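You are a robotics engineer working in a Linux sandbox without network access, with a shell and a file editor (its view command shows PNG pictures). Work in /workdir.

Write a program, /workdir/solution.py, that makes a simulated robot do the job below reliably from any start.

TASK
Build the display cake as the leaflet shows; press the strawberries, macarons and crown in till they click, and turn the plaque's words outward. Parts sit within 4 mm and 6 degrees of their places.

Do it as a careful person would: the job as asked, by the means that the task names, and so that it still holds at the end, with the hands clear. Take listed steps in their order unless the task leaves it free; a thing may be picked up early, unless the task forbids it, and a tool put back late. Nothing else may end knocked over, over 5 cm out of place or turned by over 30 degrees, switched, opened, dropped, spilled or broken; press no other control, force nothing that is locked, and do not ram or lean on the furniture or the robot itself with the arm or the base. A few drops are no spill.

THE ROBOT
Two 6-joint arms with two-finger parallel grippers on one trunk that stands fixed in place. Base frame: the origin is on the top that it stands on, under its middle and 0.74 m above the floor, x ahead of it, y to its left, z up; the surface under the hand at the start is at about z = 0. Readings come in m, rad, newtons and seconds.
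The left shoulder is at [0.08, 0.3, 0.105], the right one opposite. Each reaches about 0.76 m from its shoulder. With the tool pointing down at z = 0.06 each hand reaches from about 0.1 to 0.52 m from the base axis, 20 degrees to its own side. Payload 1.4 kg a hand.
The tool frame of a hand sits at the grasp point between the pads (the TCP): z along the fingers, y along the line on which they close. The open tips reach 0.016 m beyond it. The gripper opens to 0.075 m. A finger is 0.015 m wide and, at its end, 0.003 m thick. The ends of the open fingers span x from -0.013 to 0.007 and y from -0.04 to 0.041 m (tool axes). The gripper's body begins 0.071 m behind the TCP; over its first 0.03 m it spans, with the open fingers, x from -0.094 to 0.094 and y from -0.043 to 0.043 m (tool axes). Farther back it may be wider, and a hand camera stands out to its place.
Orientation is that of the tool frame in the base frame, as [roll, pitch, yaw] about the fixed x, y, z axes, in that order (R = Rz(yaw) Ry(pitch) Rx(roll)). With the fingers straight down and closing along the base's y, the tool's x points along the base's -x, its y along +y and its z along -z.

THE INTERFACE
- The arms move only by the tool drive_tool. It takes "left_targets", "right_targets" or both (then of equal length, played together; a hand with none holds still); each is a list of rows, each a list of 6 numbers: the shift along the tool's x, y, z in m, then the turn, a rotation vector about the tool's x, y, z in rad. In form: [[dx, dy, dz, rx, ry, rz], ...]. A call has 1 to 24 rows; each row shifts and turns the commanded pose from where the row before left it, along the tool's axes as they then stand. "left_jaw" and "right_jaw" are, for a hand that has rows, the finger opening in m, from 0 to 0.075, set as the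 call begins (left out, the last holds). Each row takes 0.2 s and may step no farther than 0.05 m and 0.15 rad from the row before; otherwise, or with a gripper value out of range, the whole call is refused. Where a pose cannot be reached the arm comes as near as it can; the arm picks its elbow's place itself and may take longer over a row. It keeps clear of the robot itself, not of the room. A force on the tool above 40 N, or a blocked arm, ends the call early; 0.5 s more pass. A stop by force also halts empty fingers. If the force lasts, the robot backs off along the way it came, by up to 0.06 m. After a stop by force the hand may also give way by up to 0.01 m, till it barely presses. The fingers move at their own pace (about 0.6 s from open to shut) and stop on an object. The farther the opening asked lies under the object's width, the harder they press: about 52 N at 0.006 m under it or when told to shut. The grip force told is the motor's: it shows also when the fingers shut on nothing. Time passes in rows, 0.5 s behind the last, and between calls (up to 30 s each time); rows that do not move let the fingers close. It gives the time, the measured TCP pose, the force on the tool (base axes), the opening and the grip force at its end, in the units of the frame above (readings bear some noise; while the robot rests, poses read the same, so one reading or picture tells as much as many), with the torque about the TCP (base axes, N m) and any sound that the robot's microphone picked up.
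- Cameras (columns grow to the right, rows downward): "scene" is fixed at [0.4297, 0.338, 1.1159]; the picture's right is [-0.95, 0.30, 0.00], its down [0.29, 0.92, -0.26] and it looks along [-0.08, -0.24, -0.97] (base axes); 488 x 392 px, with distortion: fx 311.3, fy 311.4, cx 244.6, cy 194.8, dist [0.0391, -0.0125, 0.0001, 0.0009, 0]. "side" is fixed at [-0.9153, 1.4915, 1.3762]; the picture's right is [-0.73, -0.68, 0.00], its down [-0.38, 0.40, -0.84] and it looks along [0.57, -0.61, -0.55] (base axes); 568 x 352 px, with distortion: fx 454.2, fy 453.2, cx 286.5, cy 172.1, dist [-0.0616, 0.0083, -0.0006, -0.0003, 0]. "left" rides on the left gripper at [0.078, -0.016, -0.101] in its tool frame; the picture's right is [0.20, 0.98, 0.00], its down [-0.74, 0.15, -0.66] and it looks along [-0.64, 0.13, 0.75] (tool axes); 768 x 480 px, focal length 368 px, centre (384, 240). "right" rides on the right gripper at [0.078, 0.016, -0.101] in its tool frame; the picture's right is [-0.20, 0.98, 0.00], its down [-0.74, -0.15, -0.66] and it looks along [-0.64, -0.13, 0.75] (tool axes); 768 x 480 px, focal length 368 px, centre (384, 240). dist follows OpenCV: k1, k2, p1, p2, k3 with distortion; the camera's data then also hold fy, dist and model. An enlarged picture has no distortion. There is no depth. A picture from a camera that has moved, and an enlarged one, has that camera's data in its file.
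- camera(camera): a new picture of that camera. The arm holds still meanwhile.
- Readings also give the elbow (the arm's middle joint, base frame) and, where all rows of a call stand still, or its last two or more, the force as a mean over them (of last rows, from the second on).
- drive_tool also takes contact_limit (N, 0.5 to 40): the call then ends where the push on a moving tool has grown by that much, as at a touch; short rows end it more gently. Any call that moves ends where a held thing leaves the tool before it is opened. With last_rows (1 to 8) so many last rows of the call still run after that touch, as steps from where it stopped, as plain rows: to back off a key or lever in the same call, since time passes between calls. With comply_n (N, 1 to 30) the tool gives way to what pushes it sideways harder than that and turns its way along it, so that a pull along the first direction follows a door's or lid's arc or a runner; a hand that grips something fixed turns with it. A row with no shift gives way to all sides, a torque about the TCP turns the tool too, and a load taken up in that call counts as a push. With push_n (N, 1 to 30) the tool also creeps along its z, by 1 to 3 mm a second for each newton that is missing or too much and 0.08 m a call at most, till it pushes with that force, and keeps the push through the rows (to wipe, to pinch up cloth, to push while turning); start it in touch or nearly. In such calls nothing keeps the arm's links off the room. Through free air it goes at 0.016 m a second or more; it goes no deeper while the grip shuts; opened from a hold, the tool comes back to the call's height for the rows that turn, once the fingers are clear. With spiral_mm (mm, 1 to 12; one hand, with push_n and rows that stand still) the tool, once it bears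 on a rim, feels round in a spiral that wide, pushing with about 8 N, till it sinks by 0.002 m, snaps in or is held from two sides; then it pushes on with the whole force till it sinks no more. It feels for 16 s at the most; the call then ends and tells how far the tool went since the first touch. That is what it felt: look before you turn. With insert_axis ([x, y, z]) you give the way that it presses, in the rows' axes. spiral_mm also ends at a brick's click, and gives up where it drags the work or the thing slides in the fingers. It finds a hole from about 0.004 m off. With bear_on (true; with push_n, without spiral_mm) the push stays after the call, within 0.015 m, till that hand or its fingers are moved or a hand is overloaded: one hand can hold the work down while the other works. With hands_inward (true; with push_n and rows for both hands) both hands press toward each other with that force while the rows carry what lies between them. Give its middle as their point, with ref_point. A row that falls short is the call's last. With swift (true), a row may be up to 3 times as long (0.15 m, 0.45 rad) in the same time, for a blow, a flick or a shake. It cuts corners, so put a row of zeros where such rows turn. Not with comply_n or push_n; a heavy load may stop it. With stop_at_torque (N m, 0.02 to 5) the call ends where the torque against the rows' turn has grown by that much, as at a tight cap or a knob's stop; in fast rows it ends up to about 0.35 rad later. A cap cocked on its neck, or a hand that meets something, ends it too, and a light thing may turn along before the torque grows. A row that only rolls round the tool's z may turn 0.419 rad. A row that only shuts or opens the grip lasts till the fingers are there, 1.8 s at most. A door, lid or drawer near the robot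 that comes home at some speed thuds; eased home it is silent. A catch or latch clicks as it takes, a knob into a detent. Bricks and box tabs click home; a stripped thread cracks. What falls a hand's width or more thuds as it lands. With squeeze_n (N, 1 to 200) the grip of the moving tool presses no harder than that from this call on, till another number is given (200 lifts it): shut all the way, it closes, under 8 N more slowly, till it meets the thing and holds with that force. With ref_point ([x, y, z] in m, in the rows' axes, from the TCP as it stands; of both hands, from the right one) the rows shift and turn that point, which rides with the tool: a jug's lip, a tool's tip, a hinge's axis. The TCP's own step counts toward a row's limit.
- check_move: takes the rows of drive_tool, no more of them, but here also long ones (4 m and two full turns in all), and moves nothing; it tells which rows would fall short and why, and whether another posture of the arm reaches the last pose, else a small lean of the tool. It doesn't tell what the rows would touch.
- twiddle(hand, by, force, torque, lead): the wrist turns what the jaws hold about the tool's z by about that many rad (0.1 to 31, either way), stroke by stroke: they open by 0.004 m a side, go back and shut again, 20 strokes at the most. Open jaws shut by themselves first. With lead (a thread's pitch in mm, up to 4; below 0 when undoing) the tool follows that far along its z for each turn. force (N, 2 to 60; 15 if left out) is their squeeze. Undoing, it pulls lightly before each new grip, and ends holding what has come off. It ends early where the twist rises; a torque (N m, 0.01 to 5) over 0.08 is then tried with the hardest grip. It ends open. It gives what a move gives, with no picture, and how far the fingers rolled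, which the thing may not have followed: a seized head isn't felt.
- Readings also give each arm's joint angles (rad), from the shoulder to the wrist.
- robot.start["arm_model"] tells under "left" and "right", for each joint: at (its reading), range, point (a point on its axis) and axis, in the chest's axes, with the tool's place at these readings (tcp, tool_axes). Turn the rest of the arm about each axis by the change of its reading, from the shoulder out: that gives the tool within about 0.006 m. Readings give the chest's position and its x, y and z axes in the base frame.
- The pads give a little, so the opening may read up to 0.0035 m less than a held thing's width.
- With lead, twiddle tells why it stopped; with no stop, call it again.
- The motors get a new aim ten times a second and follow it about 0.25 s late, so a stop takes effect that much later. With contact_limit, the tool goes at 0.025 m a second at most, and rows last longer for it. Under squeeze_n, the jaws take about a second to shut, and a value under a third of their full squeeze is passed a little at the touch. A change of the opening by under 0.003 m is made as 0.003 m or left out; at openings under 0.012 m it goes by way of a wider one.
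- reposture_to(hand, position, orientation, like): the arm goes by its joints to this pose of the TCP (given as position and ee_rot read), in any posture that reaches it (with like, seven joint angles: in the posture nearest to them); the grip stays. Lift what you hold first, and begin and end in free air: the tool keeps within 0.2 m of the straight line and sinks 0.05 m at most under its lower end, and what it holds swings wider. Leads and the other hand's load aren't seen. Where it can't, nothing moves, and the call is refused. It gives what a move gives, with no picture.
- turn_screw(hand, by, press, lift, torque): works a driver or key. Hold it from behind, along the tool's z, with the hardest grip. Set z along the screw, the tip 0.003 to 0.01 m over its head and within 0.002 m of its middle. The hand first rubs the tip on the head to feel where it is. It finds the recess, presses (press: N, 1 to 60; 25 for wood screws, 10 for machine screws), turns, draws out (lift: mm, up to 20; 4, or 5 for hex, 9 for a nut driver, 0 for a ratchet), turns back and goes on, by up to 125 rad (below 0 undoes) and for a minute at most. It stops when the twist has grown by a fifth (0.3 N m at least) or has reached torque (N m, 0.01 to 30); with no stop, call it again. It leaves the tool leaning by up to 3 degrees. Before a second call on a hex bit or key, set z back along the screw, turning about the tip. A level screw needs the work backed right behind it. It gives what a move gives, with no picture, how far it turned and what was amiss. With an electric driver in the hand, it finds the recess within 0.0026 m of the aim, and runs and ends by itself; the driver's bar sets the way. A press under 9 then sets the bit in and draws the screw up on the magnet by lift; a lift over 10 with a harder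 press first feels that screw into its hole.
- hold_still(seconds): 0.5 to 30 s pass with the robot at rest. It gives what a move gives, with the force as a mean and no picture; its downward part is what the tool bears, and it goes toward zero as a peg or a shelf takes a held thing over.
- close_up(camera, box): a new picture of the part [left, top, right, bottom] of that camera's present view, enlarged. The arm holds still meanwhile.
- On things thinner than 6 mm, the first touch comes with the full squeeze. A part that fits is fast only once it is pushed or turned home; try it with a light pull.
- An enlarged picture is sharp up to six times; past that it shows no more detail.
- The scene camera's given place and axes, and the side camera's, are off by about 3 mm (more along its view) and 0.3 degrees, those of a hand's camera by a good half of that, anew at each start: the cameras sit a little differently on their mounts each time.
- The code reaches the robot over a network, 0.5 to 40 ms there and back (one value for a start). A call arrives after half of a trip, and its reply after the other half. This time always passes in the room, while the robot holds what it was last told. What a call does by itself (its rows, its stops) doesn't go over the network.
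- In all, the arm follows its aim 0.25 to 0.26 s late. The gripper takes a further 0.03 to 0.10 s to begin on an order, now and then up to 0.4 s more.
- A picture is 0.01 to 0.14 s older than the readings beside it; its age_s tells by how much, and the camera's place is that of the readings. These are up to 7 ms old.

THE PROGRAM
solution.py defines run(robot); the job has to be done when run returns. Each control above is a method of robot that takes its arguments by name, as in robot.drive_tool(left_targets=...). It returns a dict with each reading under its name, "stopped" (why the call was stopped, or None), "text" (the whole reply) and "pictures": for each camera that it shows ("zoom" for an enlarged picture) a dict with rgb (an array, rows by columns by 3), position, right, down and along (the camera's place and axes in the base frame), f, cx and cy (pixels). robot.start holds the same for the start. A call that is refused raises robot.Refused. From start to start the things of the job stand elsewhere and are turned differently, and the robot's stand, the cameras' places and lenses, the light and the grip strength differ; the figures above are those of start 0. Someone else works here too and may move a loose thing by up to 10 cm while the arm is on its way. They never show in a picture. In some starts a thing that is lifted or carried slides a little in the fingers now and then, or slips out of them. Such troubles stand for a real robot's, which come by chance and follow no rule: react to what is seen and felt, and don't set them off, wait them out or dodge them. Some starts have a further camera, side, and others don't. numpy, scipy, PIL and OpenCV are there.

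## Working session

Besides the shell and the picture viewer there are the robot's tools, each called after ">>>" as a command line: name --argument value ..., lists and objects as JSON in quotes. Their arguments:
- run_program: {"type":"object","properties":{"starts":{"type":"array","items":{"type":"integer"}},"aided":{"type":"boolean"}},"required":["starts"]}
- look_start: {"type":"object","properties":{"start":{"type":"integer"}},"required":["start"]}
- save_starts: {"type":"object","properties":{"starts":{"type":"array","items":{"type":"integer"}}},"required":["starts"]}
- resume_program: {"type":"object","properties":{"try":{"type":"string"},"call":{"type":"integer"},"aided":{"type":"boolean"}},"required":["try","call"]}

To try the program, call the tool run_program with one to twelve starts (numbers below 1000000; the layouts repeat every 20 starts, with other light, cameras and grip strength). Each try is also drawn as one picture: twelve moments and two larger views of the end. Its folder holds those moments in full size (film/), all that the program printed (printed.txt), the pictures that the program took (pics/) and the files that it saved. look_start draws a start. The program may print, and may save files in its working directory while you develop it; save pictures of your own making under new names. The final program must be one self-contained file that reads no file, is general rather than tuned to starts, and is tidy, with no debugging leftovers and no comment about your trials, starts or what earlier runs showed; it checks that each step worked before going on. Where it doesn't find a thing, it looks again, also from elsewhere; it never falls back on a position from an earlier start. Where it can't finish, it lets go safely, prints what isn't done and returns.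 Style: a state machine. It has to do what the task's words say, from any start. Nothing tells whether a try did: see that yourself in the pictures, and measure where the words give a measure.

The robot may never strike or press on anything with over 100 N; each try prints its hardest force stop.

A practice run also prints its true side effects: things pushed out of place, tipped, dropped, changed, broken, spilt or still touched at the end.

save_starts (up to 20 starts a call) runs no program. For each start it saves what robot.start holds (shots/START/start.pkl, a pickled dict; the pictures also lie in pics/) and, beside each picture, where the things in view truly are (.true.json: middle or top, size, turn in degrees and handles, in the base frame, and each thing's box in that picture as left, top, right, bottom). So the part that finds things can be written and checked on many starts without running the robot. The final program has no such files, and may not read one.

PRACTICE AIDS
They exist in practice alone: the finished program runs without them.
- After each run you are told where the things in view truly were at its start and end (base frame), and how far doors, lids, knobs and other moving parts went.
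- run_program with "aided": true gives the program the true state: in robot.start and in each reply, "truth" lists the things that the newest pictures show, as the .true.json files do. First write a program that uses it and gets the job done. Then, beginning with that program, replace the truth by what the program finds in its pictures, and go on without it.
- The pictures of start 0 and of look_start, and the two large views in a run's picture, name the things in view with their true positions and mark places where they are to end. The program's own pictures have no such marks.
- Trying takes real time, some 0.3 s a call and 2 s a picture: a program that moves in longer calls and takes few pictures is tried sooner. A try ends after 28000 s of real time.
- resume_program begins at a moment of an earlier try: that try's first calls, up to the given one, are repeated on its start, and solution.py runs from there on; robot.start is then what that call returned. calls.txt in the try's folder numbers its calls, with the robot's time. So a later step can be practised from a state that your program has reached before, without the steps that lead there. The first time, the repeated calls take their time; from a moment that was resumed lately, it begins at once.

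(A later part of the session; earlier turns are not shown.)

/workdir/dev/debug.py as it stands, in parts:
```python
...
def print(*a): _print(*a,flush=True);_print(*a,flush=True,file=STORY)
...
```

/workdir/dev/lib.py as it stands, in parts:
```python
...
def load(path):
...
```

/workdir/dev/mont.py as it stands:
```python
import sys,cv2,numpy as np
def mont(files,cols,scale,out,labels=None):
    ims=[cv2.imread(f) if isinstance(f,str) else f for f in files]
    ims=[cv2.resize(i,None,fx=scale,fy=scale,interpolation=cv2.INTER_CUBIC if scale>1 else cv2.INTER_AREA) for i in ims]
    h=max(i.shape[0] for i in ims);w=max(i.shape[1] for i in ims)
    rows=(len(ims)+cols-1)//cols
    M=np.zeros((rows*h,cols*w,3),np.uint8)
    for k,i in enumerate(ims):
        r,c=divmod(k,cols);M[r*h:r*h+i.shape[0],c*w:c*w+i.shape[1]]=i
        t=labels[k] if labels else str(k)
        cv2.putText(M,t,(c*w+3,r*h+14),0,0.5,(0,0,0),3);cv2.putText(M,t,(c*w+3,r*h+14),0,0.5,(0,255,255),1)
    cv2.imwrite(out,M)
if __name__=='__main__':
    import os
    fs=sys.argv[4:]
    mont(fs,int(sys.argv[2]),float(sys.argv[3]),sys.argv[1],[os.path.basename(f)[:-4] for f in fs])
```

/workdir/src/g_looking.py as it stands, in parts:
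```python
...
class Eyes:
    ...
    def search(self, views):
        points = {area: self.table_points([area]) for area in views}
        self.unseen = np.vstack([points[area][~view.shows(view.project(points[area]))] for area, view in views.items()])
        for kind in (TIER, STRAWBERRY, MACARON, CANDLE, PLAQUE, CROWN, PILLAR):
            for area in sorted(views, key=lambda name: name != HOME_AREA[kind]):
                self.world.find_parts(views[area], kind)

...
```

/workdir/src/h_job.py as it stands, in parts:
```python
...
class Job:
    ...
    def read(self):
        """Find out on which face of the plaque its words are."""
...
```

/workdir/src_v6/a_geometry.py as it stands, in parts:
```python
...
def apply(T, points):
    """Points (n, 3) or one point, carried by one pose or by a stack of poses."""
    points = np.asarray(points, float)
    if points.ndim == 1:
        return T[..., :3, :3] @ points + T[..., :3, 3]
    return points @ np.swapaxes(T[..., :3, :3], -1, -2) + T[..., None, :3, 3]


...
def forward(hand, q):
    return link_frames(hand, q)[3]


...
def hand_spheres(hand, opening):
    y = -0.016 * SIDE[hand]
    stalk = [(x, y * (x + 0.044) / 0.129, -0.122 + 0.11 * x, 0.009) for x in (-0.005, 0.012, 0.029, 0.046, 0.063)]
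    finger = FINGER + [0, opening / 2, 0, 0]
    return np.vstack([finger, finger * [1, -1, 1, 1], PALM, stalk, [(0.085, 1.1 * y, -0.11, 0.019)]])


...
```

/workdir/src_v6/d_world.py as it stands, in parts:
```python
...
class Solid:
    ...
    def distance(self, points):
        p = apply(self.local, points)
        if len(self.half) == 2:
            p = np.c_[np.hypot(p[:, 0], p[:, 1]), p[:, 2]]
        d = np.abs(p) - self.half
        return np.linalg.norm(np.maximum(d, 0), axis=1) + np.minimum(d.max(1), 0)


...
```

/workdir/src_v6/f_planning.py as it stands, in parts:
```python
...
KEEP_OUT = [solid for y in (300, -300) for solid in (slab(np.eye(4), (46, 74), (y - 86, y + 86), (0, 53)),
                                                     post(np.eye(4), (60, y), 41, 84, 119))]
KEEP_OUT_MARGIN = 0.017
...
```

```bash
cd /workdir && cat src/e_arms.py; cat dev/t48.py; cat dev/debug.py
```

```text
# ---------------------------------------------------------------- the arms

FULL_OPENING, MOST_ROWS = 0.075, 24
MOST_LEAN = 0.45  # rad; a command farther beyond its joint counts as a blocked arm
COMPLIANCE = np.array([0, 0.8, 1.6, 5.0, 21.0, 15.0]) / 1000  # rad per N m, between a motor and its link
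BACKLASH = np.array([2.4, 0.5, 0.2, 0.4, 0.5, 1.5]) / 1000
FRICTION = np.array([5.0, 12.0, 10.0, 8.3, 6.5, 6.3]) / 1000  # rad by which a moving joint trails its command
CREEP = np.array([3.0, 1.0, 2.0, 2.3, 2.5, 2.0]) / 1000  # rad that a joint turns while its friction builds up
STIFFNESS = np.array([80.0, 80, 80, 10, 10, 10])  # N m per rad by which a command lies beyond its joint
LINK_MASSES = ((0, (0, 0, 0.13), 1.2, 1), (1, (0.12, 0, 0.05), 1.0, 2), (2, (0.04, 0, 0.03), 0.45, 3),
               (3, (-0.04, 0, -0.12), 0.9, 5))  # link, centre, kg, last joint that carries it
ERROR_SPREAD = np.array([30, 10, 10, 60, 45, 45] + [15, 12, 4] + [12, 12] + [2, 2, 2, 3, 3, 3]) / 1000


class Trouble(Exception):
    """A step that didn't work."""


class Barred(Trouble):
    """A move that the arm's controller wouldn't make."""


def downward_torques(frames, point):
    """The torques of the joints that match one newton pressing down at a point."""
    upper, fore, wrist, tool = frames
    centre = apply(wrist, [WRIST_LINK, 0, 0])
    axes = np.stack([0 * centre, upper[..., :3, 1], fore[..., :3, 1], wrist[..., :3, 1], wrist[..., :3, 2], tool[..., :3, 2]], -2)
    pivots = np.stack([centre, upper[..., :3, 3], fore[..., :3, 3], wrist[..., :3, 3], centre, centre], -2)
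    return np.sum(axes * np.cross(point[..., None, :] - pivots, -UP), -1)


def gravity_torques(hand, q):
    frames = link_frames(hand, q)
    return sum(9.81 * mass * downward_torques(frames, apply(frames[link], middle)) * (np.arange(6) <= last)
               for link, middle, mass, last in LINK_MASSES)


def leaning(hand, q, point):
    """How far the commands must lie beyond the joints for each newton that a point of the tool presses down with."""
    frames = link_frames(hand, q)
    return downward_torques(frames, (frames[3] @ np.r_[point, 1])[..., :3]) / STIFFNESS


def lead_after(lead, step):
    """How far the commands lead the motors once these have made a step."""
    full = FRICTION * np.sign(step)
    return full + (lead - full) * np.exp(-np.abs(step) / CREEP)


def rows_between(poses):
    steps = inverse(poses[:-1]) @ poses[1:]
    return np.c_[steps[:, :3, 3], rotvec(steps[:, :3, :3])].round(10)


class Arm:
    """One arm: its readings, the errors of those readings, and what it holds.

    errors: six joint offsets, a shift and a tilt of the base, and a shift and a turn of the camera on its mount.
    Joint vectors are those of the links (reading plus error) unless they are named read or command.
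    The command lies beyond the reading by a lead, against friction, and by a sag; doubt tells how ill it is known.
    aim is where the command would take the links in free air; while touching, moves begin from there.
    retreat is the pose to which the tool can go straight back while it is among things.
    setbacks are the joint vectors of plans that went wrong.
    """

    def __init__(self, hand, start):
        self.hand = hand
        self.forget_errors()
        self.read_mount = inverse(read_tool(start, hand)) @ camera_pose(start["pictures"][hand])
        self.read = self.command = read_joints(start, hand)
        self.lead, self.sag, self.heading, self.doubt = np.zeros(6), np.zeros(6), np.zeros(6), 0.0
        self.width, self.force, self.setbacks = FULL_OPENING, np.zeros(3), []
        self.white, self.part, self.hold, self.touching, self.retreat = None, None, None, False, None
        self.update(start)
        self.aim = self.q

    def forget_errors(self):
        self.errors, self.base, self.sightings, self.calibrated = np.zeros(17), np.eye(4), [], False

    def update(self, reply):
        angles, from_pose = read_joints(reply, self.hand), joints_for(self.hand, read_tool(reply, self.hand))
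        self.read = 0.7 * angles + 0.3 * from_pose if np.all(np.abs(from_pose - angles) < 0.01) else angles
        self.width, self.force = reply[self.hand + "_grip_width"], np.array(reply[self.hand + "_force"])

    def bent(self, read, heading):
        return read + COMPLIANCE * gravity_torques(self.hand, read) - BACKLASH * heading

    @property
    def q(self):
        return self.bent(self.read, self.heading) + self.errors[:6]

    @property
    def origin(self):
        return self.aim if self.touching else self.q

    @property
    def tool(self):
        return self.tool_at(self.q)

    @property
    def mount(self):
        return nudged(self.read_mount, self.errors[11:])

    @property
    def camera(self):
        return self.tool @ self.mount

    def tool_at(self, q):
        return self.base @ forward(self.hand, q)

    def joints(self, tool):
        return joints_for(self.hand, inverse(self.base) @ tool)

    def room(self, q):
        """How far (rad) joint vectors are from the limits, and from bringing the wrist over the base's axis."""
        wrist = apply(link_frames(self.hand, np.nan_to_num(q))[2], [WRIST_LINK, 0, 0]) - arm_base(self.hand)
        radius = wrist[..., 0] * np.cos(q[..., 0]) + wrist[..., 1] * np.sin(q[..., 0])
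        return np.fmin(joint_room(q - self.errors[:6]), 4 * (radius - 0.04))

    def spheres(self, q, opening, load=None):
        centres, radii = arm_spheres(self.hand, q, opening, load)
        return apply(self.base, centres), radii

    def load(self):
        return None if self.part is None else part_spheres(self.part.kind, self.hold)

    def sight(self, view, fit, pose):
        """Note that a thing whose pose is known was fitted in a view of this hand's camera."""
        spread = 4 * np.linalg.inv(fit.information + np.eye(6)) + np.diag([0.0005] * 3 + [0.002] * 3) ** 2
        weights = np.linalg.cholesky(np.linalg.inv(spread)).T
        self.sightings.append((self.bent(self.read, self.heading), inverse(view.pose) @ fit.pose, pose, weights))

    def calibrate(self):
        """Fit the errors to the sightings. Returns how far off each of them stays, in deviations."""
        bent = np.array([sighting[0] for sighting in self.sightings])

        def residuals(errors):
            self.errors, self.base = errors, frame(turn([errors[9], errors[10], 0]), errors[6:9])
            cameras = self.tool_at(bent + errors[:6]) @ self.mount
            misses = [weights @ difference(camera @ seen, pose) for camera, (_, seen, pose, weights) in zip(cameras, self.sightings)]
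            return np.concatenate(misses + [errors / ERROR_SPREAD])

        best = least_squares(residuals, self.errors, loss="soft_l1", f_scale=2.0, x_scale=ERROR_SPREAD).x
        return np.sqrt(np.mean(residuals(best)[:-len(best)].reshape(-1, 6) ** 2, 1))

    def wariness(self, q):
        """How much speaks against joint vectors for being like those that went wrong."""
        squares = [np.sum((np.nan_to_num(q) - setback) ** 2, -1) for setback in self.setbacks]
        return sum(3 * np.exp(-square / 0.2) + 3 * np.exp(-square / 0.01) for square in squares)

    def targets(self, commands):
        return {self.hand + "_targets": rows_between(forward(self.hand, commands)).tolist()}

    def halt(self):
        """A move has ended early, which leaves the command about where the joints are."""
        self.command, self.lead, self.aim, self.doubt = self.read, np.zeros(6), self.q, 0.8

    def commands(self, path):
        """The commanded joints, from the present one on, that take the links along a path; and the motors' steps."""
        last, headings = self.origin, [self.heading]
        for goal in path:
            moves = np.abs(goal - last) > BACKLASH
            headings.append(np.where(moves, np.sign(goal - last), headings[-1]))
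            last = np.where(moves, goal, last)
        path = np.vstack([self.origin, path])
        motors = 2 * path - self.bent(path, np.array(headings))
        steps = np.diff(motors, axis=0)
        wanted = motors + list(itertools.accumulate(steps, lead_after, initial=self.lead))
        return self.command + wanted - wanted[0], steps

    def arrive(self, before, steps):
        """The motors were sent through steps from a reading. In free air, learn from where they got to."""
        if not self.touching:
            steps = steps + (self.read - before - steps.sum(0)) / len(steps)
        for step in steps:
            self.heading, self.lead = np.clip(self.heading + step / BACKLASH, -1, 1), lead_after(self.lead, step)
        if not self.touching:
            surprise = self.command - self.read - self.sag - self.lead
            self.command, surprise = self.command - self.doubt * surprise, (1 - self.doubt) * surprise
            self.sag, self.lead, self.doubt = self.sag + 0.35 * surprise, self.lead + 0.65 * surprise, 0.6 * self.doubt


def part_spheres(kind, pose):
    """Spheres (x, y, z, radius) that fill a part, carried by a pose."""
    if kind is PLAQUE:
        spheres = [(0, y, z, 0.0035) for y in np.linspace(-0.025, 0.025, 6) for z in (0.003, 0.02, 0.037)]
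    else:
        spheres = []
        for radius, low, high in kind.drums:
            r = min(radius, (high - low) / 2)
            for z in np.linspace(low + r, high - r, int(np.ceil((high - low) / (1.6 * r)))):
                count = int(np.clip(3 * (radius - r) / r, 6, 16))
                spheres += [(*p, r) for p in (ring(radius - r, count, z=z) if radius > r + 0.001 else [(0, 0, z)])]
    spheres = np.array(spheres)
    return np.c_[apply(pose, spheres[:, :3]), spheres[:, 3]]


class Body:
    """The robot: moves both arms and takes pictures."""

    def __init__(self, robot):
        self.robot = robot
        self.arms = {hand: Arm(hand, robot.start) for hand in HANDS}
        self.reply, self.clicks = robot.start, 0

    def other(self, arm):
        return self.arms[OTHER[arm.hand]]

    def note(self, reply):
        self.reply = self.listen(reply)
        for arm in self.arms.values():
            arm.update(reply)
        return reply

    def listen(self, reply):
        sounds = reply["text"].partition("heard:")[2].partition("\n")[0]
        self.clicks += "snap" in sounds or "click" in sounds
        return reply

    def drive(self, arm, commands, jaw=None):
        """Send an arm's command through joint vectors that begin with the present one. Returns why it ended early, or None."""
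        arguments = arm.targets(commands)
        if jaw is not None and (jaw == 0 or abs(jaw - arm.width) > 0.002):
            arguments[arm.hand + "_jaw"] = float(np.clip(jaw, 0, FULL_OPENING))
        reply = self.note(self.robot.drive_tool(**arguments))
        arm.command = commands[-1]
        stopped = reply["stopped"] or ("the arm can't go there" if "out of reach" in reply["text"] else None)
        if stopped:
            arm.halt()
        return stopped

    def follow(self, arm, path, jaw=None, leeway=0.025):
        """Move an arm along a path of joint vectors, one row for each; in free air it has to arrive within leeway."""
        for first in range(0, len(path), MOST_ROWS):
            chunk, before = path[first:first + MOST_ROWS], arm.read
            commands, steps = arm.commands(chunk)
            if "short by" in self.listen(self.robot.check_move(**arm.targets(commands)))["text"]:
                raise Barred(f"the {arm.hand} arm may not go there")
            stopped = self.drive(arm, commands, None if first else jaw)
            if stopped:
                raise Trouble(f"the {arm.hand} arm was stopped: {stopped}")
            arm.aim = chunk[-1]
            held_up = not arm.touching and np.linalg.norm((arm.tool - arm.tool_at(arm.aim))[:3, 3]) > leeway * (1 + arm.doubt)
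            arm.touching = arm.touching or held_up
            arm.arrive(before, steps)
            if held_up:
                arm.retreat = arm.tool if arm.retreat is None else arm.retreat
                raise Trouble(f"the {arm.hand} hand has met something")

    def bear_down(self, arm, point, forces):
        """Press straight down at a point of the tool with growing forces, till something clicks, then ease off.

        Returns the least height that the tool came to.
        """
        rest, lean, clicks, deepest = arm.command, leaning(arm.hand, arm.q, point), self.clicks, arm.tool[2, 3]
        most = min(MOST_LEAN / np.abs(lean).max(), *np.where(lean > 0, JOINT_HIGH - rest, rest - JOINT_LOW) / (np.abs(lean) + 1e-9))
        for force in sorted({min(force, most) for force in forces}) + [0.0]:
            if self.clicks > clicks and force:
                continue
            goal = rest + force * lean
            stopped = self.drive(arm, np.linspace(arm.command, goal, int(np.abs(goal - arm.command).max() / 0.04) + 3))
            deepest = min(deepest, arm.tool[2, 3])
            if stopped:
                break
        return deepest

    def rows(self, arm, corners, step):
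        """Joint vectors along straight joint moves through the corners, eased at each, at most step (m) apart."""
        rows, start = [], arm.origin
        for corner in corners:
            fine = rows_between(arm.tool_at(np.linspace(start, corner, 21)))
            length = 20 * max(np.linalg.norm(fine[:, :3], axis=1).max(), np.linalg.norm(fine[:, 3:], axis=1).max() / 3)
            strides = np.ones(1)
            while length * strides.max() / strides.sum() > step:
                ramp = np.arange(1, len(strides) + 2)
                strides = np.minimum(np.minimum(ramp, 0.8 * ramp[::-1]), 2.4)
            rows += list(start + np.outer(np.cumsum(strides) / strides.sum(), corner - start))
            start = corner
        return np.array(rows)

    def travel(self, arm, corners, jaw=None):
        """Move an arm through free air along a list of corners."""
        self.follow(arm, self.rows(arm, corners, 0.038), jaw)

    def straight_path(self, arm, goal, step):
        """Joint vectors that take a tool straight to a pose, gently at the end, and which of them it can reach."""
        start = arm.tool_at(arm.origin)
        change = difference(goal, start)
        count = int(max(np.linalg.norm(change[:3]), np.linalg.norm(change[3:]) / 6) / step) + 1
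        shares = np.r_[np.arange(1, count) / count, 1 - 0.25 / count, 1] if count > 1 else [1.0]
        path = arm.joints(np.array([nudged(start, change * share) for share in shares]))
        return path, np.logical_and.accumulate(arm.room(path) > -0.03)

    def line(self, arm, goal, step=0.012, jaw=None):
        path, reachable = self.straight_path(arm, goal, step)
        if not reachable.all():
            raise Barred("a straight move is out of reach")
        self.follow(arm, path, jaw, 0.008)

    def settle(self, arm, goal, tolerance=0.001, tries=2, point=(0, 0, 0), weights=(1, 1, 1)):
        """Nudge a tool till a point of it is where a pose would have it. Small misses are left to the wrist alone."""
        with contextlib.suppress(Barred):
            for _ in range(tries):
                miss = (apply(goal, point) - apply(arm.tool, point)) * weights
                if np.linalg.norm(miss) > 0.003:
                    self.line(arm, goal, 0.006)
                elif np.linalg.norm(miss) > tolerance:
                    turns = 0.01 * np.eye(6)[3:5]
                    effects = np.array([apply(tool, point) - apply(arm.tool, point) for tool in arm.tool_at(arm.q + turns)]) * weights
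                    self.follow(arm, [arm.q + np.linalg.solve(effects @ effects.T + 2e-7 * np.eye(2), effects @ miss) @ turns])

    def touch(self, arm):
        """From here on the tool may bear on something, so moves count from its aim, not from where it is."""
        arm.touching, arm.aim = True, arm.q

    def withdraw(self, arm):
        """Draw a tool straight back towards its retreat, if it has one."""
        retreat, arm.retreat = arm.retreat, None
        try:
            if retreat is not None:
                path, reachable = self.straight_path(arm, retreat, 0.012)
                if reachable.any():
                    self.follow(arm, path[reachable])
        finally:
            arm.touching = False

    def grip(self, arm, opening):
        """Set the jaws while the arm holds still."""
        self.drive(arm, np.array([arm.command] * 2), opening)

    def picture(self, camera, pose=None, points=None):
        """A new picture; with the camera's pose and some points, an enlarged one that shows these points."""
        if points is None:
            return self.listen(self.robot.camera(camera=camera))["pictures"][camera]
        whole = self.robot.start["pictures"][camera]
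        size = np.array(whole["rgb"].shape[1::-1])
        local = apply(inverse(pose), points)
        pixels = local[:, :2] / np.maximum(local[:, 2:], 0.02) * whole["f"] + [whole["cx"], whole["cy"]]
        low, high = np.clip(pixels.min(0), 0, size), np.clip(pixels.max(0), 0, size)
        half = size / 2 * np.clip(((high - low) / size).max(), 1 / 6, 0.98)
        middle = np.clip((low + high) / 2, half, size - half)
        box = [int(k) for k in np.r_[middle - half, middle + half]]
        return self.listen(self.robot.close_up(camera=camera, box=box))["pictures"]["zoom"]

    def hand_view(self, arm, points=None):
        picture = self.picture(arm.hand, arm.camera, points)
        pose = arm.camera @ inverse(arm.read_mount) @ inverse(forward(arm.hand, arm.read)) @ camera_pose(picture)
        return View(picture, pose, arm.white, hand_bodies(arm.tool, arm.width))
exec(open('dev/lib.py').read())
import re
B=[];OK=[]
for f in('014_start0','016_start4'):
  for hand,path,oq,w,ow,text in pickle.load(open('runs/%s/self.pkl'%f,'rb')):
    m=re.search(r'\(row (\d+): ([^;]*); short by ([\d.]+) m',text)
    if m and 'body' in m.group(2): B.append((hand,path[int(m.group(1))],w,oq,f));OK.append((hand,path[int(m.group(1))-1],w,oq,f))
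    elif not m: OK.append((hand,path[-1],w,oq,f))
def prep(L):
    C=[];Rr=[];Y=[]
    for hand,q,w,oq,f in L:
        h=hand_spheres(hand,w);c=apply(forward(hand,q),h[:,:3]);s=np.sign(c[0,1]);own=s==SIDE[hand]
        C.append((c-[0.06,0.3*s,0])*1000);Rr.append(h[:,3]*1000);Y.append(q[0] if own else oq[0])
    C=np.array(C);keep=np.hypot(C[:,0,0],C[:,0,1])<200
    return C[keep],np.array(Rr)[keep],np.array(Y)[keep],np.array([l[4][2]=='6' for l in L])[keep]
b,o=prep(B),prep(OK);print(len(b[0]),b[3].sum(),len(o[0]))
def sd(d): return np.linalg.norm(np.maximum(d,0),axis=-1)+np.minimum(d.max(-1),0)
def G(x,D):
    C,R,Y,_=D
    g1=sd(np.stack([np.abs(C[...,0])-x[0],np.abs(C[...,1])-x[1],C[...,2]-x[2]],-1))-x[3]
    g2=sd(np.stack([np.hypot(C[...,0],C[...,1])-x[4],np.maximum(x[5]-C[...,2],C[...,2]-x[6])],-1))-x[3]
    return (np.minimum(g1,g2)-R).min(1)
def res(x): return np.r_[np.maximum(G(x,b),0),np.maximum(-G(x,o),0),0.02*(x-x0)]
x0=np.array([36,100,60,8,50,60,140.]);r=least_squares(res,x0,loss='soft_l1',f_scale=2,diff_step=0.02);x=r.x;print(x.round(1))
for xx in (x,np.array([46,111,74,0,68,0,158])):
  for k in(0,1): print('fail',np.percentile(G(xx,b)[b[3]==k],[10,50,80,90,97,100]).round(1),'ok',np.percentile(G(xx,o)[o[3]==k],[0,3,10,20,50]).round(1))
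import matplotlib;matplotlib.use('Agg');import matplotlib.pyplot as plt
plt.figure(figsize=(8,10))
for D,col in((o,'g'),(b,'r')):
    C=D[0][D[3]];R=D[1][D[3]];d=sd(np.stack([np.abs(C[...,0])-36,np.abs(C[...,1])-100,C[...,2]-60],-1))-R;P=C[np.arange(len(C)),d.argmin(1)];plt.plot(P[:,0]-R[np.arange(len(C)),d.argmin(1)],P[:,1],col+'.')
plt.axis('equal');plt.savefig('view/a.png',dpi=60)


# ======== DEV ONLY
import pickle,time,traceback
np.set_printoptions(precision=1,suppress=True,linewidth=220)
DBG=dict(n=0,body=None,t0=time.time())
def mm(x): return np.round(np.asarray(x)*1000,1)
STORY=open('story.txt','w');_print=print
def say(*a): _print('[%4.0f]'%DBG['body'].reply['t'],*a,flush=True,file=STORY)
def print(*a): _print(*a,flush=True);_print(*a,flush=True,file=STORY)
def _draw(view,items,others=()):
    im=np.ascontiguousarray(np.clip(view.rgb[...,::-1],0,255)).astype('u1')
    for shape,pose in items:
        pts,n,i,o=outline(view,shape,pose,others,shape.radius<0.1,400)
        if not len(pts): continue
        px=view.project(apply(pose,pts));off,st=find_edges(view,px,n,i,o,3)
        for p,of,s in zip(px,off,st):
            cv2.circle(im,(int(round(p[0])),int(round(p[1]))),1,(255,0,0) if s>0.15 and abs(of)<1.2 else (255,0,255),-1)
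    return im
def dump(tag,view,items,extra=None):
    DBG['n']+=1;name='d%03d_%s'%(DBG['n'],tag)
    pass
    names={id(k.shape):k.name for k in KINDS};names.update({id(CAKE):'cake',id(RACKS):'racks',id(STATION):'station',id(FINGER_SHAPES[0]):'f0',id(FINGER_SHAPES[1]):'f1',id(PALM_SHAPE):'palm'})
    pickle.dump(dict(jpg=cv2.imencode('.jpg',view.rgb.astype('u1'),[cv2.IMWRITE_JPEG_QUALITY,98,cv2.IMWRITE_JPEG_SAMPLING_FACTOR,cv2.IMWRITE_JPEG_SAMPLING_FACTOR_444])[1],f=view.f,centre=view.centre,pose=view.pose,white=view.white,covered=np.packbits(view.covered),screens=[(names.get(id(s)),T) for s,T in view.screens],items=[(names.get(id(s)),T) for s,T in items],extra=extra,truth=DBG['body'].robot.last_truth,
        bodies=[(names.get(id(s)),T) for s,T in DBG['world'].bodies()],station=DBG['world'].station),open(name+'.pkl','wb'))
    return name
class Spy:
    def __init__(s,robot): s._r=robot;s.last_truth=robot.start.get('truth');s.log=open('log.txt','w')
    def __getattr__(s,k):
        f=getattr(s._r,k)
        if not callable(f) or k=='Refused': return f
        def g(**kw):
            r=f(**kw)
            if r.get('truth'): s.last_truth=r['truth']
            if k not in('camera','close_up'):
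                s.log.write('%s %s\n%s\n'%(k,{a:(len(b) if 'targets' in a else b) for a,b in kw.items()},' | '.join(l for l in r['text'].split('\n') if not any(w in l for w in('joint angles','elbow','chest','ee_rot','truth')))));s.log.flush()
            return r
        return g
_B=Body.__init__
def _binit(self,robot): _B(self,Spy(robot));DBG['body']=self
Body.__init__=_binit
_W=World.__init__
def _winit(self): _W(self);DBG['world']=self
World.__init__=_winit
_hv=Body.hand_view
def _hand_view(self,arm,points=None):
    DBG['view']=_hv(self,arm,points);return DBG['view']
Body.hand_view=_hand_view
def tilt(T): return round(float(np.degrees(angle_between(T[:3,2],UP))))
def truth_of(kind,pose):
    L=[t for t in DBG['body'].robot.last_truth or [] if kind.name in t['name']]
    if not L or 'truth' not in DBG['body'].robot.start: return ''
    c=apply(pose,kind.shape.centre-0.0025*UP*(kind is CANDLE));t=min(L,key=lambda t:np.linalg.norm(c-t['centre']))
    ck=[k for k in DBG['body'].robot.start['truth'] if 'display' in k['name']][0]
    C=DBG['cake0']@inverse(frame(rot(2,np.radians(ck['yaw']+90)),np.r_[ck['centre'][:2],0])@frame(p=[0.025,0,0]))
    return 'TRUE err %s tilt %d/%d'%(mm(c-apply(C,t['centre'])),tilt(pose),t['tilt'])
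def wrap(cls,name):
    def deco(f):
        orig=getattr(cls,name)
        setattr(cls,name,lambda self,*a,**k:f(orig,self,*a,**k))
    return deco
def wsum(w): return {k.name:w.missing(k) for k in KINDS if w.missing(k)},'cake',mm(w.cake[:2,3]),'tilts',' '.join('%s%d'%(p.kind.name[:2],tilt(p.pose)) for p in w.parts if p.loose and p.kind not in(TIER,))
@wrap(Eyes,'first_survey')
def _(o,self): o(self);DBG['cake0']=self.world.cake;say('survey',*wsum(self.world))
@wrap(Eyes,'survey')
def _(o,self,*a,**k): r=o(self,*a,**k);say('resurvey',a or k or '',*wsum(self.world));return r
@wrap(Eyes,'search')
def _(o,self,views):
    o(self,views)
    for k,v in views.items(): dump('scene_'+k,v,[(p.kind.shape,p.pose) for p in self.world.parts if not p.holder])
@wrap(Eyes,'calibrate')
def _(o,self,arm,*a): o(self,arm,*a);say('calib',arm.hand,arm.calibrated,mm(arm.errors).round(),arm.calibrate(),arm.white.round())
_rc=recognise
def recognise(*a,**k):
    DBG['s']=_rc(*a,**k);return DBG['s']
def sq(s): return '%sq%.2f sh%.2f'%('' if s else 'NONE ',s.quality,s.share)
@wrap(Eyes,'part_from_hand')
def _(o,self,arm,part):
    prior=part.pose;r=o(self,arm,part);s=DBG['s'];k=part.kind;P=prior if s.pose is None else s.pose
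    n=dump('look_'+k.name,DBG['view'],[(k.shape,P)],dict(prior=prior))
    say(n,sq(s),'moved %s turned %.0f %s'%(mm(apply(P,k.shape.centre)-apply(prior,k.shape.centre)),np.degrees(angle_between(P[:3,2],prior[:3,2])),truth_of(k,P)))
    return r
@wrap(Eyes,'part_in_hand')
def _(o,self,arm,h):
    s=o(self,arm,h);k=h.part.kind;prior=inverse(arm.tool)@h.tool@h.hold;P=prior if s.pose is None else s.pose
    n=dump(('held_' if h is arm else 'offered_')+k.name,DBG['view'],[(k.shape,P)],dict(prior=prior,tool=arm.tool,width=h.width,holder=h.tool))
    say(n,'w%.1f'%(h.width*1000),sq(s),'moved %s angle %.0f->%.0f side %s %s'%(mm(apply(P,k.shape.centre)-apply(prior,k.shape.centre)),np.degrees(hold_angle(prior)),np.degrees(hold_angle(P)),np.degrees(P[1,2]).round(1),truth_of(k,arm.tool@P)))
    return s
_fp=fit_pose
def fit_pose(views,shape,*a,**k):
    f=_fp(views,shape,*a,**k);DBG['fit']=(shape,f);return f
@wrap(Eyes,'seat_from_hand')
def _(o,self,arm,seat):
    p=o(self,arm,seat);sh,f=DBG['fit'];n=dump('seat',DBG['view'],[(sh,f.pose)])
    say(n,'sh %.2f n %d'%(f.share,f.count),mm(difference(p,self.world.cake@seat.local)));return p
@wrap(World,'in_seat')
def _(o,self,view,seat):
    r=o(self,view,seat);s=DBG['s'];prior=self.cake@seat.local;P=prior if s.pose is None else s.pose
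    n=dump('check_'+seat.kind.name,view,[(seat.kind.shape,P)],dict(prior=prior))
    say(n,r,sq(s),mm(difference(P,prior)).round(),'nominal',truth_of(seat.kind,prior));return r
@wrap(Eyes,'read_words')
def _(o,self,part):
    r=o(self,part);say(dump('words',DBG['view'],[(PLAQUE.shape,part.pose)]),r);return r
@wrap(Body,'note')
def _(o,self,reply):
    o(self,reply);extra=[l for l in reply['text'].split('\n') if 'out of reach' in l or not l.startswith(('left','right','t:','chest','stops so','truth'))]
    if DBG.get('push') is not None:
        a=DBG['push'];DBG['trace'].append('%.0fN %.1f%s'%(a.force[2],1000*(a.tool[2,3]-DBG['z0']),'*' if extra else ''))
    if extra: say('   >>',' | '.join(extra)[:200])
    return reply
@wrap(Body,'bear_down')
def _(o,self,arm,point,forces):
    DBG['push']=arm;DBG['trace']=['%.0fN %.1f'%(arm.force[2],1000*(arm.tool[2,3]-DBG['z0']))]
    r=o(self,arm,point,forces);DBG['push']=None;say('   bear',', '.join(DBG['trace']));return r
@wrap(Job,'lower')
def _(o,self,arm,tool,kind):
    DBG['z0']=tool[2,3];r=o(self,arm,tool,kind);say('   lower',r,mm(difference(arm.tool,tool)).round(1));return r
@wrap(Job,'take')
def _(o,self,arm,part,plan):
    before=arm.tool;r=o(self,arm,part,plan);say('   take','w %.1f'%(arm.width*1000),'F',arm.force,'shift',mm(difference(arm.tool,before))[:3]);return r
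def _state(name):
    @wrap(Job,name)
    def _(o,self):
        t=time.process_time()
        if name=='press': DBG['z0']=self.seat.part.pose[2,3]+self.seat.kind.high+0.016
        r=o(self);p=self.plan
        if r in(State.PICK,State.PLACE,State.HAND_OVER):
            say(r.name,p.arm.hand,(p.part.kind.name+' tilt %d at %s'%(tilt(p.part.pose),mm(p.part.middle).round())) if r is State.PICK else '' if r is State.HAND_OVER else 'seat %d'%self.world.seats.index(self.seat),
                'merit %.1f angle %.0f w %.0f tool tilt %d'%(p.merit,np.degrees(hold_angle(p.hold)),p.width*1000,180-tilt(p.tool)),'cpu %.1f'%(time.process_time()-t))
        elif r not in(State.CHOOSE,State.INSPECT,State.CHECK): say(r.name)
        return r
for _n in State:
    if _n is not State.DONE: _state(_n.name.lower())
@wrap(Job,'choose')
def _(o,self):
    if self.body.reply['t']>1900: self.step=State.FINISH;return State.FINISH
    return o(self)
```

```bash
cd /workdir && cat dev/x_self3.py; cat dev/lib.py; cat > dev/t57.py <<'E'
exec(open('dev/lib.py').read())
import re,collections
L=pickle.load(open('runs/020_start4/self.pkl','rb'))
c=collections.Counter(re.sub(r'[\d.]+','#',l[-1])[:330] for l in L)
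for k,v in c.most_common(12): print(v,k,'\n')
E
python3 dev/t57.py
```

```text
import pickle,re
def run(robot):
    global KEEP_OUT
    body=Body(robot);L,R=body.arms['left'],body.arms['right'];rng=np.random.default_rng(0);out=[]
    solids=robot_solids();K=KEEP_OUT;KEEP_OUT=[]
    body.travel(L,[np.array([0.6,0.3,1.8,0.9,0,0.])],0.043)
    arm=L;n=0
    while n<700:
        a=rng.uniform(0,1.4,4000);r=rng.uniform(0.075,0.135,4000)
        T=frame(Rotation.from_quat(rng.normal(size=(4000,4))).as_matrix(),np.c_[0.06+r*np.cos(a),0.3+r*np.sin(a),rng.uniform(0.015,0.075,4000)])
        sp=Space(arm,solids+[slab(np.eye(4),(-900,900),(-900,900),(-100,0))],arm.width,None,body.other(arm))
        q=arm.joints(T);ok=(sp.gaps(q)>0.0)&(arm.room(q)>0.03);T,q,a=T[ok],q[ok],a[ok];h=hand_spheres(arm.hand,arm.width)
        k=clearance(apply(T,h[:,:3]),h[:,3]+KEEP_OUT_MARGIN,K);ok=(k<0.02)&(k>-0.008)
        for P,goal in list(zip(T[ok],q[ok]))[:50]:
            path=np.linspace(arm.command,goal,7)
            r=robot.check_move(**{arm.hand+'_targets':rows_between(forward(arm.hand,path)).tolist()})
            out.append((arm.hand,path,body.other(arm).read.copy(),arm.width,body.other(arm).width,r['text']));n+=1
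    pickle.dump(out,open('self.pkl','wb'))
    print(sum('short by' in o[-1] for o in out),len(out))
import pickle,sys,glob,time
sys.path.insert(0,'/workdir/dev')
for _f in sorted(glob.glob('/workdir/src/*.py')): exec(compile(open(_f).read(),_f,'exec'))
from mont import mont
np.set_printoptions(precision=4,suppress=True,linewidth=200)
def draw(view,items,others=(),scale=1):
    im=np.ascontiguousarray(view.rgb[...,::-1]).astype('u1')
    if scale!=1: im=cv2.resize(im,None,fx=scale,fy=scale,interpolation=cv2.INTER_CUBIC)
    for shape,pose in items:
        pts,n,i,o=outline(view,shape,pose,others,shape.radius<0.1,1500)
        if not len(pts): continue
        px=view.project(apply(pose,pts));off,st=find_edges(view,px,n,i,o,3)
        for p,of,s in zip(px,off,st):
            p=(p+0.5)*scale-0.5
            cv2.circle(im,(int(round(p[0])),int(round(p[1]))),1,(255,0,0) if s>0.15 and abs(of)<1.2 else (255,0,255),-1)
    return im
def survey(s): return pickle.load(open(f'/workdir/runs/{"005" if s<10 else "006"}_start{s}/survey.pkl','rb'))
def true_cake(tr): return frame(rot(2,np.radians(tr[0]['yaw']+90)),np.r_[tr[0]['centre'][:2],0])@frame(p=[0.025,0,0])
PAL=np.array([(255,255,255),(0,0,255),(0,200,0),(255,80,0),(255,120,255),(20,40,110),(0,190,255),(140,220,230),(150,170,170),(90,110,140),(40,40,40),(255,255,0)],'u1')
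def labels(v): return PAL[v.odds.argmax(-1)]
def shapes():
    S={k.name:k.shape for k in KINDS};S.update(cake=CAKE,racks=RACKS,station=STATION,f0=FINGER_SHAPES[0],f1=FINGER_SHAPES[1],palm=PALM_SHAPE);return S
def load(path):
    if not path.endswith('.pkl'): path=glob.glob(path+'*.pkl')[0]
    d=pickle.load(open(path,'rb'));S=shapes()
    if 'jpg' in d: d['rgb']=cv2.imdecode(d['jpg'],1)
    v=View(dict(rgb=d['rgb'],f=d['f'],cx=d['centre'][0]+0.5,cy=d['centre'][1]+0.5),d['pose'],d['white'],[(S[n],T@frame(p=[0,{'f0':.0015,'f1':-.0015}.get(n,0)*('012_' in path),0])) for n,T in d['screens']])
    v.covered=np.unpackbits(d['covered'])[:v.covered.size].reshape(v.covered.shape)
    d['view']=v;d['bodies']=[(S[n],T) for n,T in d['bodies']]
    if d['items']: d['name'],d['pose']=d['items'][0];d['kind']={k.name:k for k in KINDS}.get(d['name'])
    return d
def bundle(make,x0,sx,obs,rounds=6,reaches=(6,4,3,2.5,2.5,2.5),verbose=True):
    """obs: list of [view,pose]; make(x)->pieces"""
    x=np.array(x0,float);sx=np.array(sx,float)
    for r in range(rounds):
        sh=Shape(make(x),0.0008);alt=[Shape(make(x+0.01*e),0.0008) for e in np.eye(len(x))]
        H=np.diag(1/sx**2);g=(np.array(x0)-x)/sx**2;shares=[]
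        for o in obs:
            v=o[0];f=fit_pose([v],sh,o[1],reaches=(reaches[r],reaches[r]),creases=True,spread=(0.01,)*3+(0.2,)*3);o[1]=f.pose;shares.append(f.share)
            pts,n,i,out=outline(v,sh,o[1],(),True,900);W=apply(o[1],pts);px=v.project(W);off,st=find_edges(v,px,n,i,out,reaches[r])
            w=np.where(st>0.08,st,0)/(1+(off/(reaches[r]/2.5))**2)**2
            from scipy.spatial import cKDTree
            # derivative: move points with nearest hull vertices
            d,j=cKDTree(sh.points).query(pts,2);wt=1/(d+1e-5);wt/=wt.sum(1,keepdims=True)
            Jx=np.stack([np.sum((v.project(apply(o[1],pts+np.einsum('nk,nkc->nc',wt,(a.points-sh.points)[j])))-px)*n,1)/0.01 for a in alt],1)
            Jp=np.stack([np.sum((v.project(apply(nudged(o[1],e*1e-5),pts))-px)*n,1)/1e-5 for e in np.eye(6)],1)
            A=Jp.T@(Jp*w[:,None])+np.diag([1e4]*3+[25]*3);B=Jx.T@(Jp*w[:,None]);K=B@np.linalg.inv(A)
            H+=Jx.T@(Jx*w[:,None])-K@B.T;g+=Jx.T@(w*off)-K@(Jp.T@(w*off))
        x=x+np.linalg.solve(H,g)
        if verbose and r in(0,rounds-1): print(x.round(2),np.round(shares,2))
    print('sd',np.sqrt(np.diag(np.linalg.inv(H))).round(2))
    return x,Shape(make(x),0.0008)
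def D(run,n):
    r,s=run.split('_');return load('/workdir/runs/%03d_start%s/d%03d_'%(int(r),s,int(n)))
def bundle2(make,x0,sx,obs,reaches=(8,6,4,3,2.5,2.5)):
    """obs: [view,pose,prior,spread,others]"""
    from scipy.spatial import cKDTree
    x=np.array(x0,float);sx=np.array(sx,float)
    for r in reaches:
        sh=Shape(make(x),0.0008);alt=[Shape(make(x+0.01*e),0.0008) for e in np.eye(len(x))]
        H=np.diag(1/sx**2);g=(np.array(x0)-x)/sx**2;shares=[]
        for o in obs:
            v=o[0];f=fit_pose([v],sh,o[1],o[4],(r,r),o[2],o[3],True);o[1]=f.pose;shares.append(f.share)
            pts,n,i,out=outline(v,sh,o[1],o[4],True,900);W=apply(o[1],pts);px=v.project(W);off,st=find_edges(v,px,n,i,out,r)
            w=np.where(st>0.08,st,0)/(1+(off/(r/2.5))**2)**2/(1+max(r/5,.6)**2)
            d,j=cKDTree(sh.points).query(pts,2);wt=1/(d+1e-5);wt/=wt.sum(1,keepdims=True)
            Jx=np.stack([np.sum((v.project(apply(o[1],pts+np.einsum('nk,nkc->nc',wt,(a.points-sh.points)[j])))-px)*n,1)/0.01 for a in alt],1)
            Jp=np.stack([np.sum((v.project(apply(nudged(o[1],e*1e-5),pts))-px)*n,1)/1e-5 for e in np.eye(6)],1)
            A=Jp.T@(Jp*w[:,None])+np.diag(1/np.square(o[3]));B=Jx.T@(Jp*w[:,None]);K=B@np.linalg.inv(A)
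            gp=Jp.T@(w*off)+difference(o[2],o[1])/np.square(o[3])
            H+=Jx.T@(Jx*w[:,None])-K@B.T;g+=Jx.T@(w*off)-K@gp
        x=x+np.linalg.solve(H,g)
    print(x.round(2),np.round(shares,2),'sd',np.sqrt(np.diag(np.linalg.inv(H))).round(2))
    return x,Shape(make(x),0.0008)
def true_poses(d,kind,run):
    """upright true poses (program's frame) of a kind in a dump"""
    d1=D(run,1);ck=[t for t in d1['truth'] if 'display' in t['name']][0];C=d1['bodies'][0][1]@inverse(true_cake([ck]))
    return [(C@frame(rot(2,np.radians(t['yaw'])),np.array(t['centre'])-UP*((kind.low+kind.high)/2+0.0005)),t['tilt']) for t in d['truth'] if kind.name in t['name']]
409 every row is in reach 

85 left hand would fall short: row # (row #: the arm would meet the robot's body; short by # m and # rad; no clear posture reaches the last pose from here) 

70 left hand would fall short: row # (row #: the arm would meet the robot's body; short by # m and # rad; no clear posture reaches the last pose from here; it does with the tool turned by [-#, #, -#] rad about the base axes) 

58 left hand would fall short: row # (row #: the arm would meet the robot's body; short by # m and # rad; no clear posture reaches the last pose from here; it does with the tool turned by [-#, #, #] rad about the base axes) 

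21 left hand would fall short: row # (row #: the arm would meet the robot's body; short by # m and # rad; no clear posture reaches the last pose from here; it does with the tool turned by [-#, -#, #] rad about the base axes) 

21 left hand would fall short: row # (row #: the arm would meet the robot's body; short by # m and # rad; no clear posture reaches the last pose from here; it does with the tool turned by [#, #, -#] rad about the base axes) 

9 left hand would fall short: row # (row #: the arm would meet the robot's body; short by # m and # rad; another posture of the arm reaches the last pose) 

8 left hand would fall short: row # (row #: the arm would meet the robot's body; short by # m and # rad; no clear posture reaches the last pose from here; it does with the tool turned by [-#, -#, -#] rad about the base axes) 

8 left hand would fall short: row # (row #: the arm would meet the robot's body; short by # m and # rad; no clear posture reaches the last pose from here; it does with the tool turned by [#, #, #] rad about the base axes) 

4 left hand would fall short: row #, # (row #: the arm would meet the robot's body; short by # m and # rad; no clear posture reaches the last pose from here) 

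3 left hand would fall short: row #, # (row #: the arm would meet the robot's body; short by # m and # rad; another posture of the arm reaches the last pose) 

2 left hand would fall short: row #, # (row #: the arm would meet the robot's body; short by # m and # rad; no clear posture reaches the last pose from here; it does with the tool turned by [-#, #, -#] rad about the base axes) 
```

```bash
cd /workdir && cat > dev/t57.py <<'E'
exec(open('dev/lib.py').read())
import re,collections
np.set_printoptions(precision=0,suppress=True,linewidth=220)
L=pickle.load(open('runs/020_start4/self.pkl','rb'))
rows=[]
for hand,path,oq,w,ow,text in L:
    m=re.search(r'\(row (\d+): ([^;]*); short by ([\d.]+) m',text)
    if m and int(m.group(1))!=6: continue
    q=path[-1];T=forward(hand,q);h=hand_spheres(hand,w);c=apply(T,h[:,:3])
    g=np.array([s.distance(c)-h[:,3]-KEEP_OUT_MARGIN for s in KEEP_OUT[:2]])
    k,i=np.unravel_index(g.argmin(),g.shape)
    rows.append((g.min()*1000,float(m.group(3))*1000 if m else 0,k,h[i,:3]*1000,(c[i]-[.06,.3,0])*1000,g.min(1)*1000,T[:3,2]*100,np.degrees(q)))
G=np.array([r[0] for r in rows]);F=np.array([r[1] for r in rows])
for lo in range(-8,20,4): 
    s=(G>=lo)&(G<lo+4);print(lo,s.sum(),(F[s]>0).mean().round(2))
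for r in sorted([r for r in rows if r[1]>0],key=lambda r:-r[0])[:30]: print('%.0f %.0f'%r[:2],*r[2:])
print()
for r in sorted([r for r in rows if r[1]==0],key=lambda r:r[0])[:20]: print('%.0f %.0f'%r[:2],*r[2:])
E
python3 dev/t57.py
```

```text
-8 85 0.96
-4 106 0.85
0 117 0.58
4 112 0.24
8 105 0.12
12 95 0.0
16 69 0.0
10 5 0 [ 5. 23. 14.] [43. 64. 58.] [10. 12.] [-31.  29. -91.] [ 19. -22. 140.  75.  22. -47.]
10 3 0 [ -5. -23.  14.] [42. 61. 41.] [10. 11.] [-76.   4. -65.] [  5.  11. 137.  81.   5.  91.]
9 6 1 [  85.  -18. -110.] [ 53. -23. 161.] [29.  9.] [-15.   4. -99.] [ 29. -21. 141.  67.   6. -16.]
9 5 0 [-12.  24.   4.] [42. 79. 57.] [ 9. 35.] [-54. -29. -79.] [  55.   -1.  132.   84.   16. -111.]
9 5 0 [  0. -28. -27.] [48. 72. 53.] [ 9. 18.] [  0. -22. -98.] [ 57. -17. 145.  63.  -7.  51.]
9 4 0 [-15.  24.  -1.] [42. 78. 59.] [ 9. 14.] [-42.   9. -90.] [ 42. -21. 140.  76.  21. -96.]
9 10 1 [  85.  -18. -110.] [ 51.  54. 149.] [18.  9.] [-33. -13. -93.] [ 60.  -1. 135.  63.  13.  -6.]
9 4 1 [ -5.  30. -78.] [ 56.  61. 115.] [21.  9.] [ 22.  20. -95.] [ 60. -47. 151.  59.  -5. -50.]
9 3 1 [  85.  -18. -110.] [-20.  83. 119.] [31.  9.] [ 63. -67. -39.] [ 81.  20. 132.  84. -47.  63.]
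9 5 0 [  5. -23.  14.] [41. 75. 39.] [ 9. 31.] [-71.  16. -69.] [ 14.  15. 135.  74.  19.  30.]
9 7 0 [  5. -23.  11.] [41. 68. 60.] [ 9. 26.] [ 17. -64. -75.] [ 73.   2. 130.  84. -20.  83.]
8 3 1 [ -6.  36. -60.] [ 67.  47. 107.] [30.  8.] [-20.  -7. -98.] [ 38. -20. 142.  70.   4. -55.]
8 5 0 [ 5. 23. 14.] [41. 48. 56.] [ 8. 13.] [-76.  15. -63.] [ 20.  10. 132.  84.  23. -77.]
8 14 1 [  85.  -18. -110.] [ -1.  82. 134.] [41.  8.] [ 10. -89. -45.] [ 53.  14. 136.  85. -38.  64.]
8 10 1 [  85.  -18. -110.] [ 28.  79. 129.] [41.  8.] [ 21. -87. -45.] [ 52.  19. 132.  80. -44.  52.]
8 4 1 [ -6. -36. -60.] [ 54.  61. 105.] [8. 8.] [-15.  -3. -99.] [ 30. -25. 145.  69.   3.  66.]
8 10 0 [-19.  25.  -6.] [38. 87. 67.] [ 8. 20.] [-22. -66. -72.] [ 69.  13. 127.  83.  -2. -45.]
8 18 1 [  85.  -18. -110.] [ -7.  72. 149.] [46.  8.] [ 17. -71. -68.] [ 54.  -3. 137.  81. -34.  56.]
7 7 0 [-12.  24.   4.] [39. 87. 61.] [ 7. 31.] [-40. -54. -74.] [ 64.  12. 126.  84.   7. -66.]
6 9 0 [ 5. 23. 14.] [39. 64. 48.] [ 6. 24.] [-47.  -1. -88.] [ 29.  -5. 136.  74.  13. -29.]
6 5 0 [-42.  30. -36.] [46. 95. 55.] [ 6. 16.] [-38. -50. -78.] [ 53.   9. 136.  74.   0. -46.]
6 6 0 [  5. -23.  14.] [39. 80. 40.] [ 6. 45.] [-19. -65. -74.] [ 56.  11. 128.  83. -12.  90.]
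6 5 1 [ -6. -36. -60.] [ 40.  69. 108.] [20.  6.] [ 50. -43. -75.] [ 82. -14. 142.  77. -34.  85.]
6 5 0 [ 5. 23. 14.] [28. 77. 73.] [ 6. 23.] [-82.  34. -47.] [ 12.  20. 133.  84.  30. -50.]
6 9 1 [ -6. -36. -60.] [ 19.  77. 113.] [6. 6.] [ 53. -33. -78.] [ 92. -17. 141.  80. -32.  95.]
6 3 1 [ -5.  30. -78.] [67. 44. 99.] [29.  6.] [ 38. -38. -85.] [ 55. -27. 151.  62. -32. -15.]
6 30 1 [  85.  -18. -110.] [ 48.  37. 156.] [56.  6.] [  1.  17. -99.] [-21. -22. 144.  61.   9.  27.]
6 5 1 [ -6. -36. -60.] [ 74.  27. 109.] [45.  6.] [ 15.  21. -97.] [  4. -41. 147.  64.  11.  43.]
5 5 0 [  5. -23.  14.] [38. 47. 48.] [ 5. 17.] [-37. -55. -75.] [ 44.   8. 132.  80.  -8.  63.]
5 5 1 [  0. -28. -27.] [69. 10. 77.] [21.  5.] [-38. -34. -86.] [ 13.  -8. 139.  76. -14.  66.]

-6 0 1 [-31. -36. -60.] [66.  7. 77.] [18. -6.] [ -7.  77. -63.] [-37.  -3. 152.  70.  35.  40.]
-5 0 0 [-56.  33. -46.] [ 6. 93. 77.] [-5. 21.] [ 32. -70. -63.] [ 92.  11. 136.  82. -18. -57.]
-4 0 0 [ -5. -23.  14.] [23. 90. 64.] [-4.  7.] [-50. -15. -85.] [ 31. -10. 137.  84.   7.  99.]
-3 0 0 [ 5. 23. 14.] [23. 87. 65.] [-3.  3.] [-40.  34. -85.] [ 23. -20. 140.  76.  28. -40.]
-3 0 0 [ 0. 23. 14.] [19. 78. 68.] [-3. 20.] [-45. -17. -87.] [ 60. -11. 132.  82.  18. -70.]
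-3 0 1 [-31. -36. -60.] [ 62.  30. 131.] [21. -3.] [   1.    5. -100.] [ 18. -40. 143.  76.   2.  76.]
-2 0 0 [ 5. 23. 14.] [ 5. 83. 69.] [-2. 26.] [-60. -31. -74.] [ 62.   4. 128.  85.  23. -69.]
-2 0 0 [ 5. 23. 14.] [23. 63. 67.] [-2. 10.] [-50.   4. -87.] [ 36. -12. 136.  80.  19. -47.]
-2 0 1 [  0. -28. -27.] [63. -7. 81.] [14. -2.] [-50.  65. -57.] [-38.  17. 138.  79.  12.  37.]
-1 0 1 [  85.  -18. -110.] [ 73.  -1. 133.] [31. -1.] [-12.  -1. -99.] [ 41. -14. 143.  57.   4. -16.]
-1 0 1 [  85.  -18. -110.] [ 61. -35. 139.] [16. -1.] [-18.  13. -98.] [ 31. -24. 145.  64.  12. -27.]
-1 0 1 [ -5. -30. -78.] [73. -1. 95.] [33. -1.] [ 33.  28. -90.] [-29. -44. 156.  57.  24.  35.]
-1 0 1 [  85.  -18. -110.] [ 11.  75. 121.] [32. -1.] [ 23. -34. -91.] [ 47. -15. 141.  60. -24.  41.]
-1 0 1 [-28. -27. -19.] [58. 15. 73.] [ 6. -1.] [-78.  35. -52.] [-12.  17. 138.  84.  10.  63.]
-0 0 0 [-19.  25.  -6.] [19. 95. 70.] [-0. 18.] [ 51. -16. -84.] [119. -11. 140.  76. -22. -49.]
-0 0 1 [ -6. -36. -60.] [ 52.  51. 102.] [10. -0.] [-13.  38. -92.] [  7. -32. 150.  67.  23.  46.]
-0 0 0 [-42.  30. -36.] [ 28. 107.  62.] [-0. 21.] [ 17.  -5. -98.] [ 80. -27. 148.  60. -10. -61.]
-0 0 0 [ 5. 23. 14.] [19. 73. 71.] [-0. 10.] [-53.  18. -83.] [ 36. -17. 136.  83.  27. -70.]
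-0 0 1 [  85.  -18. -110.] [-12.  70. 139.] [12. -0.] [-17.  24. -96.] [ 27. -24. 151.  55.  17.  32.]
0 0 1 [  85.  -18. -110.] [ 49. -58.  74.] [5. 0.] [-18.  88. -44.] [-21.  13. 139.  76.  49. -61.]
```

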